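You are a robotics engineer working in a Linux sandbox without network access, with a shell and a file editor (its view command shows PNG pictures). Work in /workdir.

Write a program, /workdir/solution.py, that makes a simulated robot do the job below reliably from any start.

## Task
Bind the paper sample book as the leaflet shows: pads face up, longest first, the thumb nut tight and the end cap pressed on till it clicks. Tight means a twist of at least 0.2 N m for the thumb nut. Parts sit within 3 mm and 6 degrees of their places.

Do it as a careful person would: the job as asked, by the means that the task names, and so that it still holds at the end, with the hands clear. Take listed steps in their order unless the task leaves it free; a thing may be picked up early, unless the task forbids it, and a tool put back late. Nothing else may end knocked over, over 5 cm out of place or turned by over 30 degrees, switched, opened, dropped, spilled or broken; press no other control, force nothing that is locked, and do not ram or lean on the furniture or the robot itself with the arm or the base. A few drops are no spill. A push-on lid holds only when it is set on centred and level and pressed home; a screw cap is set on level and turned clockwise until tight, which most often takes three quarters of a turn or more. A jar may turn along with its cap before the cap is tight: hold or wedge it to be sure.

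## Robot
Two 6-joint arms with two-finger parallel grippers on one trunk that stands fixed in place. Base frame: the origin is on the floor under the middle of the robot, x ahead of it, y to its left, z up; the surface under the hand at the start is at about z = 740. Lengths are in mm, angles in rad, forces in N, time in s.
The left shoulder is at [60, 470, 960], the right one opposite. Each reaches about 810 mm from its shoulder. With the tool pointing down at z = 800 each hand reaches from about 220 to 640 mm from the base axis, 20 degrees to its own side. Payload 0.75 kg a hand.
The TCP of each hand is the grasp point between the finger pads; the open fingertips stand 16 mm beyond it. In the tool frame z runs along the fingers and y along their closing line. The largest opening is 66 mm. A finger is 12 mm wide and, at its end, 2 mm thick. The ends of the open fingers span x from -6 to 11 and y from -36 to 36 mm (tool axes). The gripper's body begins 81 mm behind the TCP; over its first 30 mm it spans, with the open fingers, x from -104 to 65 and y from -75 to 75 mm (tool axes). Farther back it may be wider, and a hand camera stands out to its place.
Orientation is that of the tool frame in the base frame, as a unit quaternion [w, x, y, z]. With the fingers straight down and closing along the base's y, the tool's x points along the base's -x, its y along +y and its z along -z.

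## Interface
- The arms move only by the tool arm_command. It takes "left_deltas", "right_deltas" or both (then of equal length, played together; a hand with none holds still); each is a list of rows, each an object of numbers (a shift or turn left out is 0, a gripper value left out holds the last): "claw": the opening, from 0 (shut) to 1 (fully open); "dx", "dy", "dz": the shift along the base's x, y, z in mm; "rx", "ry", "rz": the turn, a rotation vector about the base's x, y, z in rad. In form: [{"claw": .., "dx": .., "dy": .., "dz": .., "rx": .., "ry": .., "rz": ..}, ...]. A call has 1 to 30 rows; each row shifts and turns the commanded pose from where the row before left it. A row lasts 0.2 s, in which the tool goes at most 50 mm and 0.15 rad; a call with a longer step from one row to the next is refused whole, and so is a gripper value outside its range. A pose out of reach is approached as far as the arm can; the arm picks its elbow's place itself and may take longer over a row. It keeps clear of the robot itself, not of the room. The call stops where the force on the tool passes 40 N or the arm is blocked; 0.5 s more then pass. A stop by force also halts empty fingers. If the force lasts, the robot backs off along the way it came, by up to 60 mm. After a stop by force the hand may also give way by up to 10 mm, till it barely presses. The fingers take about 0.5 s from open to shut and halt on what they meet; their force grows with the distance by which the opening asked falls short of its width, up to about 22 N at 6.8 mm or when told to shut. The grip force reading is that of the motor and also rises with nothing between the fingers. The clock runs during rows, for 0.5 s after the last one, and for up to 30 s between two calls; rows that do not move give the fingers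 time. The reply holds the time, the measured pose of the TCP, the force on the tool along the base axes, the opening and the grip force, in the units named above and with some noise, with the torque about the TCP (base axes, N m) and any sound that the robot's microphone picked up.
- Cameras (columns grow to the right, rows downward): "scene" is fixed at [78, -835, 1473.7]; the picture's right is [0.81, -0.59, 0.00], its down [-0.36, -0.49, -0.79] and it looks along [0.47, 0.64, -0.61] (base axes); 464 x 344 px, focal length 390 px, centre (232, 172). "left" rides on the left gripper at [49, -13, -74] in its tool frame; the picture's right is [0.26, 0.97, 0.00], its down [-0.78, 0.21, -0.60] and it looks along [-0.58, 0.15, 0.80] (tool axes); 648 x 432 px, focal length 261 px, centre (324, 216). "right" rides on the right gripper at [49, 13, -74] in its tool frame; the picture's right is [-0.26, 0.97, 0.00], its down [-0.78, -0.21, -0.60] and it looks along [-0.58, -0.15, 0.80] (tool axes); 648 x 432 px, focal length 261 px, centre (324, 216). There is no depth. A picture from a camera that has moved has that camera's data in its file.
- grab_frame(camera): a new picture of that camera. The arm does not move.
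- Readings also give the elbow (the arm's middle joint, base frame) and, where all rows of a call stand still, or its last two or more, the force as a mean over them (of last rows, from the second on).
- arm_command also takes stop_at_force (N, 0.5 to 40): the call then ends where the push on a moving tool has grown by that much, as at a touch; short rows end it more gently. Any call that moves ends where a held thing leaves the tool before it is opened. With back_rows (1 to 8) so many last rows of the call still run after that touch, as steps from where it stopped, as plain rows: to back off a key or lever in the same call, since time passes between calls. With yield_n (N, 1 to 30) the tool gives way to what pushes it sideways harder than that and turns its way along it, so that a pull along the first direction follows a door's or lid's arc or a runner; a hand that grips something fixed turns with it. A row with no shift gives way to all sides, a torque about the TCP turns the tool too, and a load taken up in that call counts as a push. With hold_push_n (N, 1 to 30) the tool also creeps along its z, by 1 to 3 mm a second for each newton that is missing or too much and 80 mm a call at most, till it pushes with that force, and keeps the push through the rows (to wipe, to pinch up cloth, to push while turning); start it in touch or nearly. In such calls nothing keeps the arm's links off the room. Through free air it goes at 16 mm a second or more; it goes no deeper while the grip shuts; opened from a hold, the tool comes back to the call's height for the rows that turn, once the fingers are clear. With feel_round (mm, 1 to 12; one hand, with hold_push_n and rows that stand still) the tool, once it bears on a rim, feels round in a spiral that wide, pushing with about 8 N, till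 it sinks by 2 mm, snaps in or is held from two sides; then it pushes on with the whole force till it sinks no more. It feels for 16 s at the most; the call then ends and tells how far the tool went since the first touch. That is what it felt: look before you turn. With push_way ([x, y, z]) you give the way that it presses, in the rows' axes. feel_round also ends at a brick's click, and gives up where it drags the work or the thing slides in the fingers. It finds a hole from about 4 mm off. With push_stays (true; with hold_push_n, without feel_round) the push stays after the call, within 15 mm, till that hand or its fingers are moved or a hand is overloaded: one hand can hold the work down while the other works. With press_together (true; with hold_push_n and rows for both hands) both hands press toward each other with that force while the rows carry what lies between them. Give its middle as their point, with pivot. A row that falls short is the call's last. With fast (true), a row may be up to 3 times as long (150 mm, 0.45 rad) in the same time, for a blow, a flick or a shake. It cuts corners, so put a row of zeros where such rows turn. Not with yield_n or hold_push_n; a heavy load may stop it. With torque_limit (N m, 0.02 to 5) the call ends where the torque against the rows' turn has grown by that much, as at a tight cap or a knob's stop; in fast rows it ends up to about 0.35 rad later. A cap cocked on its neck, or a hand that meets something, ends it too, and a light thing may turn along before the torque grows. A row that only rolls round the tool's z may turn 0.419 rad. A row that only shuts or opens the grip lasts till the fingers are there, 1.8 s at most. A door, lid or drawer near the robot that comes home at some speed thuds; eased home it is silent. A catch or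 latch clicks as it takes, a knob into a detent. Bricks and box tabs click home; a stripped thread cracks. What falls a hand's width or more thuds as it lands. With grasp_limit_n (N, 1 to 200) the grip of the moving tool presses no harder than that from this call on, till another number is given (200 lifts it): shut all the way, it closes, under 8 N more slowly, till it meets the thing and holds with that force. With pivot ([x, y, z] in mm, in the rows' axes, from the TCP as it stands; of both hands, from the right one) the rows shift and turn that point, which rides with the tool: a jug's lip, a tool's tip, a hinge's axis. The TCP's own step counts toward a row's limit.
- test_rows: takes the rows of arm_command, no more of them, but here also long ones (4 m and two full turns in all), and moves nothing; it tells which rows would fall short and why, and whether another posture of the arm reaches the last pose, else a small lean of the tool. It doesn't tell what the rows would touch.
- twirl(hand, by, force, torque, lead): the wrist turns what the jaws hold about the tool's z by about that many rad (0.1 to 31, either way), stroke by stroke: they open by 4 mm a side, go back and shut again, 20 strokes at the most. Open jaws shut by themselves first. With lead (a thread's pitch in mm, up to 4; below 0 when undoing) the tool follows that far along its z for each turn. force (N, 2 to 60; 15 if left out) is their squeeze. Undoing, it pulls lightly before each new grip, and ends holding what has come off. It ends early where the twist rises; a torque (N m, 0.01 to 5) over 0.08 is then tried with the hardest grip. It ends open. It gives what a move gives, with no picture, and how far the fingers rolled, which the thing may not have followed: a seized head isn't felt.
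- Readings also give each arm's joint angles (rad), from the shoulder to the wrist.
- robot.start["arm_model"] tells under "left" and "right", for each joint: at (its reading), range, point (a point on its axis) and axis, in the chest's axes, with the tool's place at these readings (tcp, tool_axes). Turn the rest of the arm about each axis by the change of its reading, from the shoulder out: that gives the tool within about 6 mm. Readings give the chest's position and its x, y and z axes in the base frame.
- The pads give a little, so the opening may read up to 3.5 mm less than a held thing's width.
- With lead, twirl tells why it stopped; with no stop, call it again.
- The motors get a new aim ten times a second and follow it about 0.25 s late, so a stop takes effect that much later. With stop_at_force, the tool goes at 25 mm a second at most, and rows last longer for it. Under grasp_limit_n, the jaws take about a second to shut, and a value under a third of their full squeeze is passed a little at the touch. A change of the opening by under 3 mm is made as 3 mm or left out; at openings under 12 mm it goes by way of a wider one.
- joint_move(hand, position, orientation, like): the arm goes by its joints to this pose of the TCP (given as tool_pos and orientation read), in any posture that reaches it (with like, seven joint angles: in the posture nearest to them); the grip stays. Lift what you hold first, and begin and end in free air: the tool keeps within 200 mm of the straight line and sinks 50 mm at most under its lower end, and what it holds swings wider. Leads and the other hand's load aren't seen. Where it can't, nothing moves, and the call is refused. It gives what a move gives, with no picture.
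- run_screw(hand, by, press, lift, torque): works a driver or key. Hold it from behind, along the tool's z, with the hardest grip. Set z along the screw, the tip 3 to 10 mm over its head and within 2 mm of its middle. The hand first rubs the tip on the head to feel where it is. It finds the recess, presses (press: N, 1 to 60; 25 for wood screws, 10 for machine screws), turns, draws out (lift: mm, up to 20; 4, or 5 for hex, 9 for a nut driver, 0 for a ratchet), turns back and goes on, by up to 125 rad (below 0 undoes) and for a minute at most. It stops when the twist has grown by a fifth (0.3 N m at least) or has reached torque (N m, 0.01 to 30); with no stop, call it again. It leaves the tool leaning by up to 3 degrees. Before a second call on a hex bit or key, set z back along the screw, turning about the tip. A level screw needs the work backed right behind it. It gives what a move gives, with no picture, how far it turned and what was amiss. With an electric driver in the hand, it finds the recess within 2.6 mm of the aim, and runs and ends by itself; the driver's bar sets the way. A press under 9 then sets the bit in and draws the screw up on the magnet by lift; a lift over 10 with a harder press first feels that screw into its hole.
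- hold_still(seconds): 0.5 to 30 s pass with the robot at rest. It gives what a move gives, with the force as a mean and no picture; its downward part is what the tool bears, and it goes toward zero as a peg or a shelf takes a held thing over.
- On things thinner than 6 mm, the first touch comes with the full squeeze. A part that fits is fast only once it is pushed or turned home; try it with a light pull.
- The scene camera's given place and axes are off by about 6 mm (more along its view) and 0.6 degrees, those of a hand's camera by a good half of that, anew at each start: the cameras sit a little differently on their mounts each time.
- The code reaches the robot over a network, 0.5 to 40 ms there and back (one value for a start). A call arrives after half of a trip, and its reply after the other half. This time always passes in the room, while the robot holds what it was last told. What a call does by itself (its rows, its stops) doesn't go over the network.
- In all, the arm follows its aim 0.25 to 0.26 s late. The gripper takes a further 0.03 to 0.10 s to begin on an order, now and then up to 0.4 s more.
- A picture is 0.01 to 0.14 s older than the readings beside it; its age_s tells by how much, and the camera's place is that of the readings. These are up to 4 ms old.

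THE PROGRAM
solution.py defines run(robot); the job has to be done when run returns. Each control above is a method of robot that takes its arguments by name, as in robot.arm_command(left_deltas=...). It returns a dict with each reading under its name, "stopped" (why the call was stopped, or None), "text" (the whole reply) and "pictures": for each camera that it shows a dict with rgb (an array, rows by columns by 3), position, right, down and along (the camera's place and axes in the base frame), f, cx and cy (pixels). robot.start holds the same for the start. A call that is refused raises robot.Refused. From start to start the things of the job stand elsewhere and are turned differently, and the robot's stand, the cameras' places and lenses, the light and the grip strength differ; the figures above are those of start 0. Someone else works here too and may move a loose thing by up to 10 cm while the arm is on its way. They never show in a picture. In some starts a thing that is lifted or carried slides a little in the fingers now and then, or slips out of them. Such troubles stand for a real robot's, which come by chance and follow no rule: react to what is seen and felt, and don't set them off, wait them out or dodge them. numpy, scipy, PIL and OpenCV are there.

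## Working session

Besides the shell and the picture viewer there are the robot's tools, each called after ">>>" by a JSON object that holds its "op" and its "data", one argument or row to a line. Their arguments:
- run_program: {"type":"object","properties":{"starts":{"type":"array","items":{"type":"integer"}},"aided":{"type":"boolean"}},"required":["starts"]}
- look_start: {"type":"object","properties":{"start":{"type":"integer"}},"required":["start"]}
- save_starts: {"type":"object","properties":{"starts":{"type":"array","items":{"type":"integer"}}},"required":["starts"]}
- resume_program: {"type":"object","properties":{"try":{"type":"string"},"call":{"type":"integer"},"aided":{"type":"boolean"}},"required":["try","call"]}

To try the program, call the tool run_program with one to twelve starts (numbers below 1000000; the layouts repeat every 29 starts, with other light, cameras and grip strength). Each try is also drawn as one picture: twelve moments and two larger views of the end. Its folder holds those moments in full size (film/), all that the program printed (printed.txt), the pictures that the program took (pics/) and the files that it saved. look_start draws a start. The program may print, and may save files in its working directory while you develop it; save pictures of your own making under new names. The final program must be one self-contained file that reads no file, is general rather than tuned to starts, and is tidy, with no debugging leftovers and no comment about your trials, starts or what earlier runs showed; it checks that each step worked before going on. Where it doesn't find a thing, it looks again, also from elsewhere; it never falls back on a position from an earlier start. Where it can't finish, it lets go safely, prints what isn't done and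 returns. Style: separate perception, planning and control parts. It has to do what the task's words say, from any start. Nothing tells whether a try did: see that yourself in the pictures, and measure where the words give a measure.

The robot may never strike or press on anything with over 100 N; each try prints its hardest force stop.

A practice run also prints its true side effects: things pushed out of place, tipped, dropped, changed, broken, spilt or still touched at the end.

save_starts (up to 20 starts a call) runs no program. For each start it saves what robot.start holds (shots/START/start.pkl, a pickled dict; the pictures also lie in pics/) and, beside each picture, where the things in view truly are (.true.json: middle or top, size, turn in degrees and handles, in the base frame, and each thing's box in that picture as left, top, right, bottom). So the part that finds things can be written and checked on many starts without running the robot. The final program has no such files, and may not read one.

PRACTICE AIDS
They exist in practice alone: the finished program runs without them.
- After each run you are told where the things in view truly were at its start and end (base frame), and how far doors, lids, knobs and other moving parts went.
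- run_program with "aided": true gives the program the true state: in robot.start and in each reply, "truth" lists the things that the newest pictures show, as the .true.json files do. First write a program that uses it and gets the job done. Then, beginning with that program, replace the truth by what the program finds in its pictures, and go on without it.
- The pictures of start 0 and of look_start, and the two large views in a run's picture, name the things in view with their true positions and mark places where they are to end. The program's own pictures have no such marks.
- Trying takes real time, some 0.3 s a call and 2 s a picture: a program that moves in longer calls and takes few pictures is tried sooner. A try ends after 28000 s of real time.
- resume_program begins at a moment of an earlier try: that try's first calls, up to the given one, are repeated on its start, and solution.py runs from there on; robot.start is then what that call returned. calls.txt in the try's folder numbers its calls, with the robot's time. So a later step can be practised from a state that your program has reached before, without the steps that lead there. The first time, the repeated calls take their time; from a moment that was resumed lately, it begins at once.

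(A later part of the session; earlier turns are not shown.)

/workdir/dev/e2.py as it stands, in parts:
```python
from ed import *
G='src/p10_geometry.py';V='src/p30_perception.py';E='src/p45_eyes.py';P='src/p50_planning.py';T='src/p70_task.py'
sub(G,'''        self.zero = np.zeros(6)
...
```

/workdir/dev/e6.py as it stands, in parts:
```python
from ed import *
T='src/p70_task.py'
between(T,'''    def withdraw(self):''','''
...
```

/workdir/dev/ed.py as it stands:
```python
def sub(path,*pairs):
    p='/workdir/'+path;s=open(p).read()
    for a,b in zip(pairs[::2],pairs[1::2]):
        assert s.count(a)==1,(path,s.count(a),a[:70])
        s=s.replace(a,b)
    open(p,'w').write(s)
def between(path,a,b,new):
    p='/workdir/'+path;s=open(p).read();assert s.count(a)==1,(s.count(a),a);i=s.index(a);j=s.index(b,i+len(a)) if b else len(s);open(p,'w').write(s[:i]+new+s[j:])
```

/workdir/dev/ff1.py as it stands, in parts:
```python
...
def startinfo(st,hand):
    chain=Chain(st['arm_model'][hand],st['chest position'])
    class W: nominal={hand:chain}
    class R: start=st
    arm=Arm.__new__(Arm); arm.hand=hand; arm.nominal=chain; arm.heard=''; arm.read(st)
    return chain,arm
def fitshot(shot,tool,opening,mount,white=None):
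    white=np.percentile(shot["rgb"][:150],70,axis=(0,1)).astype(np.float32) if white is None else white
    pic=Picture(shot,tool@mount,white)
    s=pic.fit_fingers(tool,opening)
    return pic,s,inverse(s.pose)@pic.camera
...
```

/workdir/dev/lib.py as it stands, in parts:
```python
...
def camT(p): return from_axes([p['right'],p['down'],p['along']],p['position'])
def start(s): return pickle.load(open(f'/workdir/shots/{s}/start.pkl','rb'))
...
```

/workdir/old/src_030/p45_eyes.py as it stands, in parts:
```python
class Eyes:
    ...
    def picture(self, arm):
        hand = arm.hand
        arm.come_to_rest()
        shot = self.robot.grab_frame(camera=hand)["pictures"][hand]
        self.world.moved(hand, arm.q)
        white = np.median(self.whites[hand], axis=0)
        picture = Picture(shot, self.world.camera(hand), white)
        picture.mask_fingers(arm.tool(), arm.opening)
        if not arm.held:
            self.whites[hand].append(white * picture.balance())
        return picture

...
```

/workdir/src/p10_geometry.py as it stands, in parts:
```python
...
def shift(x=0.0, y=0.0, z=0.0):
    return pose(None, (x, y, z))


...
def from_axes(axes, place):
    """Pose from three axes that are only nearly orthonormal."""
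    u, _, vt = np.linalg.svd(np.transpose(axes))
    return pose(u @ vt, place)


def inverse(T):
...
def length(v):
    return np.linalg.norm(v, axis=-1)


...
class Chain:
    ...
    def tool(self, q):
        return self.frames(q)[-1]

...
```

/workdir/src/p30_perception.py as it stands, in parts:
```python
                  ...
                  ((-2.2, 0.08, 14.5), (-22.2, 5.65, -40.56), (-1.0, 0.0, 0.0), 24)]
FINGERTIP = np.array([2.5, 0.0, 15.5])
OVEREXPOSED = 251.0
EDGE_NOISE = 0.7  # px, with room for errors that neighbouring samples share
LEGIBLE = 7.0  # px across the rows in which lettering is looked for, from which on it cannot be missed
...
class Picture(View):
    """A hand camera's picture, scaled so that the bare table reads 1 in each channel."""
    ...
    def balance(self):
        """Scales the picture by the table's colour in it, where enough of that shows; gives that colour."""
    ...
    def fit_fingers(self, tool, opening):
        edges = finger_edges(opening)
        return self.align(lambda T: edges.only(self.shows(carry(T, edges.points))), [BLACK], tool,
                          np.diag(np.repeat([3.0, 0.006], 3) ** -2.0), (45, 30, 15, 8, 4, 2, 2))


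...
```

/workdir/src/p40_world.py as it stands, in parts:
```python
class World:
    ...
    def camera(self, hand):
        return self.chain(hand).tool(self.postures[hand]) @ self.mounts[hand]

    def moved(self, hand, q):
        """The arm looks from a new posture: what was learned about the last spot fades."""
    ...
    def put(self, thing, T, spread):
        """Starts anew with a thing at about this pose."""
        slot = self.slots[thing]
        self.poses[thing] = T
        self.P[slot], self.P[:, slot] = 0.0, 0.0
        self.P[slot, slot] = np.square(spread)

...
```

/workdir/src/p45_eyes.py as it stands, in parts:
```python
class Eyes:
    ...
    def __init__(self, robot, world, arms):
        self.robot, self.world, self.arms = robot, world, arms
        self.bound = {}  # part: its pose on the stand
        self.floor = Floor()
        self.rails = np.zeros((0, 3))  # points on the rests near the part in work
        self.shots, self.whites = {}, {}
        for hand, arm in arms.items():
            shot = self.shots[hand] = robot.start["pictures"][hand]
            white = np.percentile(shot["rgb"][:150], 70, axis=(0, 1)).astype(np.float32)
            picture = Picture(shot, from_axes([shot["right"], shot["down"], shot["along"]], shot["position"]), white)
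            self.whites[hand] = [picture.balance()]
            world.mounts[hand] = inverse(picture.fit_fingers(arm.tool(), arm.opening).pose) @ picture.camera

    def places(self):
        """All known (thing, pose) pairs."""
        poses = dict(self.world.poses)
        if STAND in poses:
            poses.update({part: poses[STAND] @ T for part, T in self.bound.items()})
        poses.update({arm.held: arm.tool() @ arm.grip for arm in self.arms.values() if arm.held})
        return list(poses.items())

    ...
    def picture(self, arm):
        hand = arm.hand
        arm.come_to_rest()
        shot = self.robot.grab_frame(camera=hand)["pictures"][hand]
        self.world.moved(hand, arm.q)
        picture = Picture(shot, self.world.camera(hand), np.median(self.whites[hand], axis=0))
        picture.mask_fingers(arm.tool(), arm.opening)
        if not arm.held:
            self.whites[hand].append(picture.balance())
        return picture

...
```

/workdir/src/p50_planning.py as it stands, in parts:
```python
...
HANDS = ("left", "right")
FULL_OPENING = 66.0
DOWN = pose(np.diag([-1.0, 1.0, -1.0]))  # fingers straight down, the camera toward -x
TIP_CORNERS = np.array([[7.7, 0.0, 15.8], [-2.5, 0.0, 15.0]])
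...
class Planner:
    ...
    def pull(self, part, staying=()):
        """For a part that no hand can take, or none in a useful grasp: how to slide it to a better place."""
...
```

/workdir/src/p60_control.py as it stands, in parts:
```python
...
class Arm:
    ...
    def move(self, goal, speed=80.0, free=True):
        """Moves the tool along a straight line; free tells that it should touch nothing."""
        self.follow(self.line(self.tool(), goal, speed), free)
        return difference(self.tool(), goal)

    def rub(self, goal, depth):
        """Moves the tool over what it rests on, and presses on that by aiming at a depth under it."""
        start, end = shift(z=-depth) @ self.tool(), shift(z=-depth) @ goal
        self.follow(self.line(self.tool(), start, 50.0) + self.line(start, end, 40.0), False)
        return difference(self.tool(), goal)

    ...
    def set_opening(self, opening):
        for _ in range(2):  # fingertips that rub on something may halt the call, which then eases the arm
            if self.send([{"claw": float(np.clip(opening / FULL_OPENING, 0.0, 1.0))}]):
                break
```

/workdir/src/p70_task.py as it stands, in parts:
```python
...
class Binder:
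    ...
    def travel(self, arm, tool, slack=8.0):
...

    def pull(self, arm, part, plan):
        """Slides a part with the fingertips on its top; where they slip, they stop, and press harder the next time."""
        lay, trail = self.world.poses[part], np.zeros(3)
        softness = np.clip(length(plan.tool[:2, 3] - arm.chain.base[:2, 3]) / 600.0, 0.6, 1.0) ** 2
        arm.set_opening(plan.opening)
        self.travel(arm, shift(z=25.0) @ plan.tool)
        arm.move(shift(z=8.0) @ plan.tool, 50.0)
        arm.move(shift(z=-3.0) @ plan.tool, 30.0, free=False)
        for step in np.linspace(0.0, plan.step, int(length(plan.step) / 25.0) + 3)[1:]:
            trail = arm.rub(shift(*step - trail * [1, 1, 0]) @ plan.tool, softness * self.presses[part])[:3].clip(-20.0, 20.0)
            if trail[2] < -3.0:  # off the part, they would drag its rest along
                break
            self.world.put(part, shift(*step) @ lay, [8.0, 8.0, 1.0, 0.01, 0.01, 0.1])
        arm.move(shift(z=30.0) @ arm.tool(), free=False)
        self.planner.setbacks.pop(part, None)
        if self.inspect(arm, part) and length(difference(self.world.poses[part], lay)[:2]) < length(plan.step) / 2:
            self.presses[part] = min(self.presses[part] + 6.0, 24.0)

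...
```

```bash
cd /workdir/dev; python3 - <<'E'
from ed import *
between('src/p45_eyes.py',"        self.shots, self.whites = {}, {}\n","    def places(self):",
'''        self.shots = {hand: robot.start["pictures"][hand] for hand in arms}
        self.whites, self.matches = {}, dict.fromkeys(arms, -1.0)
        for hand, shot in self.shots.items():
            white = np.percentile(shot["rgb"][:150], 70, axis=(0, 1)).astype(np.float32)
            self.whites[hand] = [self.calibrate(arms[hand], shot, white)]

    def calibrate(self, arm, shot, white):
        """Finds where a camera sits from the open fingers in its picture, unless they have matched better before.

        Gives the table's colour in the picture.
        """
        picture = Picture(shot, from_axes([shot["right"], shot["down"], shot["along"]], shot["position"]), white)
        white = picture.balance()
        fingers = picture.fit_fingers(arm.nominal.tool(arm.q), arm.opening)
        if fingers.matched.mean() > self.matches[arm.hand]:
            self.matches[arm.hand] = fingers.matched.mean()
            self.world.mounts[arm.hand] = inverse(fingers.pose) @ picture.camera
        return white

''')
sub('src/p45_eyes.py',
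'''        self.world.moved(hand, arm.q)
        picture = Picture(shot, self.world.camera(hand), np.median(self.whites[hand], axis=0))
''','''        white = np.median(self.whites[hand], axis=0)
        if self.matches[hand] < 0.9 and arm.opening > FULL_OPENING - 2.0:  # something dark has lain behind the fingers
            self.calibrate(arm, shot, white)
        self.world.moved(hand, arm.q)
        picture = Picture(shot, self.world.camera(hand), white)
''')
sub('src/p50_planning.py',"FULL_OPENING = 66.0\n","")
sub('src/p30_perception.py',"FINGERTIP = np.array([2.5, 0.0, 15.5])\n","FINGERTIP = np.array([2.5, 0.0, 15.5])\nFULL_OPENING = 66.0\n")
between('src/p70_task.py',"    def pull(self, arm, part, plan):","        arm.move(shift(z=30.0) @ arm.tool(), free=False)",
'''    def pull(self, arm, part, plan):
        """Slides a part with the fingertips on its top; where they slip, they stop, and press harder the next time."""
        lay, trail = self.world.poses[part], np.zeros(2)
        softness = np.clip(length(plan.tool[:2, 3] - arm.chain.base[:2, 3]) / 600.0, 0.6, 1.0) ** 2
        depth = softness * self.presses[part]
        arm.set_opening(plan.opening)
        self.travel(arm, shift(z=25.0) @ plan.tool)
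        arm.move(shift(z=8.0) @ plan.tool, 50.0)
        arm.move(shift(z=-depth) @ plan.tool, 30.0, free=False)
        top = arm.tool()[2, 3]
        for step in np.linspace(0.0, plan.step[:2], int(length(plan.step) / 25.0) + 3)[1:]:
            trail = arm.rub(shift(*step - trail) @ plan.tool, depth)[:2].clip(-20.0, 20.0)
            if arm.tool()[2, 3] < top - 3.0:  # off the part, they would drag its rest along
                break
            self.world.put(part, shift(*step) @ lay, [8.0, 8.0, 1.0, 0.01, 0.01, 0.1])
''')
E
grep -n "def shift" -A3 ../src/p10_geometry.py; sed -n 1,32p ../src/p45_eyes.py; sed -n '/def pull/,/def approach/p' ../src/p70_task.py
cat > ff3.py <<'E'
from ff1 import *
import os
r=[]
for s in sorted(os.listdir('/workdir/shots'),key=int):
    st=start(s)
    for hand in HANDS:
        chain,arm=startinfo(st,hand);tool=chain.tool(arm.q);m0=inverse(tool)@camT(st['pictures'][hand])
        pic,f,m=fitshot(st['pictures'][hand],tool,arm.opening,m0);r.append((f.matched.mean().round(2),s,hand))
print(len(r),sorted(r)[:8])
E
python3 ff3.py; awk '/< rub/' ../runs/048_start*/notes.txt | grep -v XXX | sed 's/.*) *[0-9.]* \[//' | awk '{print int($3+100.5)-100}' | sort -n | uniq -c
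```

```text
31:def shift(x=0.0, y=0.0, z=0.0):
32-    return pose(None, (x, y, z))
33-
34-


class Eyes:
    """Takes pictures and keeps the world up to date: loose things, held parts and bound ones."""

    def __init__(self, robot, world, arms):
        self.robot, self.world, self.arms = robot, world, arms
        self.bound = {}  # part: its pose on the stand
        self.floor = Floor()
        self.rails = np.zeros((0, 3))  # points on the rests near the part in work
        self.shots = {hand: robot.start["pictures"][hand] for hand in arms}
        self.whites, self.matches = {}, dict.fromkeys(arms, -1.0)
        for hand, shot in self.shots.items():
            white = np.percentile(shot["rgb"][:150], 70, axis=(0, 1)).astype(np.float32)
            self.whites[hand] = [self.calibrate(arms[hand], shot, white)]

    def calibrate(self, arm, shot, white):
        """Finds where a camera sits from the open fingers in its picture, unless they have matched better before.

        Gives the table's colour in the picture.
        """
        picture = Picture(shot, from_axes([shot["right"], shot["down"], shot["along"]], shot["position"]), white)
        white = picture.balance()
        fingers = picture.fit_fingers(arm.nominal.tool(arm.q), arm.opening)
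        if fingers.matched.mean() > self.matches[arm.hand]:
            self.matches[arm.hand] = fingers.matched.mean()
            self.world.mounts[arm.hand] = inverse(fingers.pose) @ picture.camera
        return white

    def places(self):
        """All known (thing, pose) pairs."""
        poses = dict(self.world.poses)
    def pull(self, arm, part, plan):
        """Slides a part with the fingertips on its top; where they slip, they stop, and press harder the next time."""
        lay, trail = self.world.poses[part], np.zeros(2)
        softness = np.clip(length(plan.tool[:2, 3] - arm.chain.base[:2, 3]) / 600.0, 0.6, 1.0) ** 2
        depth = softness * self.presses[part]
        arm.set_opening(plan.opening)
        self.travel(arm, shift(z=25.0) @ plan.tool)
        arm.move(shift(z=8.0) @ plan.tool, 50.0)
        arm.move(shift(z=-depth) @ plan.tool, 30.0, free=False)
        top = arm.tool()[2, 3]
        for step in np.linspace(0.0, plan.step[:2], int(length(plan.step) / 25.0) + 3)[1:]:
            trail = arm.rub(shift(*step - trail) @ plan.tool, depth)[:2].clip(-20.0, 20.0)
            if arm.tool()[2, 3] < top - 3.0:  # off the part, they would drag its rest along
                break
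            self.world.put(part, shift(*step) @ lay, [8.0, 8.0, 1.0, 0.01, 0.01, 0.1])
        arm.move(shift(z=30.0) @ arm.tool(), free=False)
        self.planner.setbacks.pop(part, None)
        if self.inspect(arm, part) and length(difference(self.world.poses[part], lay)[:2]) < length(plan.step) / 2:
            self.presses[part] = min(self.presses[part] + 6.0, 24.0)

    def approach(self, arm, part, route, to_posts):
258 [(np.float64(0.81), '36', 'left'), (np.float64(0.81), '9', 'right'), (np.float64(0.86), '116', 'right'), (np.float64(0.86), '118', 'left'), (np.float64(0.86), '134', 'right'), (np.float64(0.86), '36', 'right'), (np.float64(0.87), '165', 'right'), (np.float64(0.87), '4', 'right')]
      7 -5
      2 -1
     77 0
     22 1
```

```bash
cd /workdir/dev; for s in 213 238 229 222 240 226 219; do echo "=== $s"; grep -E -B3 -A2 "passed its limit|left the tool" ../runs/048_start$s/notes.txt | grep -v "turn \[" | sed 's/  */ /g; s/^ *[0-9.]* //' | cut -c1-135; done
```

```text
=== 213
#434 < observe l stand sh0.20 sc1.00 sp0.03 mk0.92 (359.8,-74.9,754.1 y-96.3 s0.0)
#434 < reached 97.70 False [-1.19 -0.99 98.18 -0.43 0.08 0.07]
#434 > feel_round
#435 ! arm_command the left tool went since the first touch: [1.0, -1.0, -0.8] stopped in row 3 (left hand): the force on the tool pass
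#435 T cover [355. -95. 854. -96. 0.] -> [356. -97. 819. -97. 0.]
#436 grip True [-0.13 0.26 0.31 0.27 -0.02 -0.02] tip [ 1.94 -0.28 3.32]
=== 238
#590 < observe l stand sh0.42 sc0.97 sp0.02 mk0.91 (439.6,76.9,753.8 y-8.2 s0.0)
#590 < reached 71.00 False [ 0.32 -1.02 72.16 -0.11 -0.42 0.25]
#590 > feel_round
#591 ! arm_command the left tool went since the first touch: [0.0, 0.4, -4.4] stopped in row 3 (left hand): the force on the tool passe
#591 T clamp [451. 77. 829. 172. 1.] -> [451. 77. 825. 170. 1.]
#592 grip True [-0.05 0.18 0.29 0. -0.36 0.2 ] tip [ 4.03 -0.19 1.36]
=== 229
#302 < observe r stand sh0.23 sc0.96 sp0.11 mk0.00 (422.4,55.5,753.9 y-83.0 s0.0)
#302 < reached 97.70 False [ 0.7 -0.26 97.81 0.1 0.01 -0.18]
#302 > feel_round
#303 ! arm_command the right tool went since the first touch: [0.7, 1.1, -0.3] stopped in row 3 (right hand): the force on the tool pas
#303 T orange [425. 12. 854. -83. 0.] -> [426. 14. 793. -83. 0.]
#304 grip True [ 0.15 0.04 -0.2 -0.13 -1.45 -0.13] tip [ 2.22 -0.02 2.04]
=== 222
#105 < observe r stand sh0.22 sc1.00 sp0.07 mk0.81 (434.2,55.7,754.0 y-100.7 s0.0)
#105 < reached 71.00 False [-0.74 0.82 71.59 0.14 -1.16 -0.16]
#105 > feel_round
#106 ! arm_command the right tool went since the first touch: [0.2, 1.9, -0.3] stopped in row 3 (right hand): the force on the tool pas
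#106 T stand [ 414. -15. 797. -101. 0.] -> [ 412. -13. 797. -103. 0.]
#106 T white [ 414. -14. 757. -101. 0.] -> [ 412. -12. 757. -103. 0.]
--
#441 grip True [-0.47 -0.09 -0.24 -0.04 0.1 0.05] tip [14.69 0.08 3.3 ]
#441 < pick True
#441 > aim R
#442 ! joint_move stopped (right hand): the held thing left the tool; the commanded pose is now the measured one
#442 T clamp [ 560. -102. 767. -87. 1.] -> [ 543. -122. 743. -56. 0.]
#442 > recover R
=== 240
#78 grip True [ 0.21 0.06 0.76 0.26 -0.74 0.15] tip [ 5.06 -0.06 1.82]
#78 < pick True
#78 > aim R
#79 ! joint_move stopped (right hand): the held thing left the tool; the commanded pose is now the measured one
#79 T white [327. 114. 769. 90. 1.] -> [326. 102. 743. 88. 0.]
#79 > recover R
=== 226
#464 < pick True
#464 > put_down L (308.0,122.0,740.0 y-90.0 s0.0)
#465 T red [606. 238. 778. -90. 1.] -> [603. 239. 815. -90. 2.]
#466 ! joint_move stopped (left hand): the held thing left the tool; the commanded pose is now the measured one
#466 T red [603. 239. 815. -90. 2.] -> [466. 121. 755. -90. 15.]
#466 > recover L
=== 219
#285 > put_down L (332.0,109.0,740.0 y-90.0 s0.0)
#286 T purple [482. 200. 786. -85. 1.] -> [480. 200. 823. -85. 1.]
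#287 T purple [480. 200. 823. -85. 1.] -> [331. 71. 817. -90. 1.]
#288 ! joint_move stopped (left hand): the held thing left the tool; the commanded pose is now the measured one
#288 T purple [331. 71. 817. -90. 1.] -> [330. 71. 743. -90. 0.]
#288 > recover L
--
#444 < move R (332.4,53.4,761.5 y90.2 s22.9) [-0.8 -0.31 -0.45 0.02 0.11 -0.08] [-10.50 -17.70 4.80]
#445 < move R (332.4,56.1,755.1 y90.2 s22.9) [ 1.11 -0.25 0.49 -0.08 -0.05 -0.11] [-10.00 -16.90 5.30]
#446 < set_opening R 0.00 47.20
#447 ! arm_command stopped in row 5 (right hand): the held thing left the tool; the commanded pose is now the measured one
#447 T cover [330. 47. 743. -90. 0.] -> [329. 51. 742. -89. 0.]
#447 > recover R
```

```bash
cd /workdir; cat src/p*.py > solution.py; python3 -m py_compile solution.py; python3 -m pyflakes solution.py 2>&1 | head; (cd dev; python3 unused.py); cp -r src old/src_049; awk 'length>135' solution.py | wc -l; grep -n -i -E "open\(|pickle|truth|start [0-9]|trial|debug" solution.py; diff <(cat old/src_045/p*.py) solution.py | grep -c '^[<>]'; sed -n 1,22p solution.py
```

```text
python3.13: No module named pyflakes
def run
undefined set() longest line 130
0
1050:        trials = [(np.zeros(3), kept), (np.zeros(3), slid)]
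1052:            trials += [((0.0, pitch, 0.0), slid) for pitch in (0.2, -0.2, 0.45, -0.45, 0.75, -0.75, 1.1, -1.1)]
1053:            trials += [(yaw * arm.grip[:3, 2], [2.5, 1.5, 2.5, 0.04, 0.06, 0.04]) for yaw in (0.06, -0.06, 0.14, -0.14)]
1055:        for turn, spread in trials:
68
"""Binds the paper sample book: pads, cover and clamp plate on the posts, then nut and end cap."""

import copy
from contextlib import suppress
from dataclasses import dataclass, replace
from itertools import product

import cv2
import numpy as np
from scipy.spatial.transform import Rotation

# =============================================================================
# Geometry.  Lengths in mm, angles in rad, poses as 4 x 4 matrices.
# =============================================================================

UP = np.array([0.0, 0.0, 1.0])


def rotation(vector):
    return cv2.Rodrigues(np.array(vector, float))[0]
```

>>> {"op": "run_program", "data": {
  "starts": [217]
}}

```text
start 217: the program ran to its end; ended at 999 s after 801 calls; force stops 0; side effects: none; picture: runs/049_start217/film.png
truly, at the start (base frame, mm): sample book stand middle [526.0, -144.0, 797.0], turned 4.0 degrees; white sample pad middle [547.0, 119.0, 755.0], turned -78.0 degrees; pink sample pad middle [674.0, -276.0, 755.0], turned -92.0 degrees; yellow sample pad middle [504.0, -283.0, 755.0], turned -86.0 degrees; blue sample pad middle [631.0, 133.0, 755.0], turned -83.0 degrees; green sample pad middle [463.0, 105.0, 755.0], turned -78.0 degrees; orange sample pad middle [589.0, -279.0, 755.0], turned -92.0 degrees; purple sample pad middle [537.0, 280.0, 755.0], turned -84.0 degrees; red sample pad middle [707.0, 293.0, 755.0], turned -83.0 degrees; cover board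 middle [622.0, 287.0, 754.0], turned -83.0 degrees; clamp plate middle [304.0, -330.0, 743.0], turned 28.0 degrees; thumb nut middle [555.0, -40.0, 747.0], turned 8.0 degrees; end cap middle [362.0, -110.0, 748.0], turned -139.0 degrees; slat rest middle [547.0, 119.0, 746.0], turned -81.0 degrees; slat rest middle [589.0, -279.0, 746.0], turned -88.0 degrees; slat rest middle [622.0, 287.0, 746.0], turned -86.0 degrees
truly, at the end (base frame, mm): sample book stand middle [525.0, -142.0, 797.0], turned 4.0 degrees; white sample pad middle [525.0, -142.0, 757.0], turned 4.0 degrees; pink sample pad middle [520.0, -142.0, 764.0], turned 4.0 degrees; yellow sample pad middle [514.0, -143.0, 771.0], turned 4.0 degrees; blue sample pad middle [508.0, -143.0, 778.0], turned 4.0 degrees; green sample pad middle [503.0, -143.0, 785.0], turned 4.0 degrees; orange sample pad middle [497.0, -144.0, 792.0], turned 4.0 degrees; purple sample pad middle [492.0, -144.0, 799.0], turned 4.0 degrees; cream sample pad middle [487.0, -144.0, 806.0], turned 5.0 degrees; red sample pad middle [480.0, -145.0, 813.0], turned 4.0 degrees; cover board middle [476.0, -145.0, 819.0], turned 4.0 degrees; clamp plate middle [468.0, -145.0, 825.0], turned -177.0 degrees; thumb nut middle [455.0, -147.0, 835.0], turned 4.0 degrees; end cap middle [455.0, -147.0, 853.0], turned -169.0 degrees; slat rest middle [547.0, 119.0, 746.0], turned -81.0 degrees; slat rest middle [589.0, -279.0, 746.0], turned -88.0 degrees
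The thumb nut has slipped out of the fingers.
The book is bound.
```

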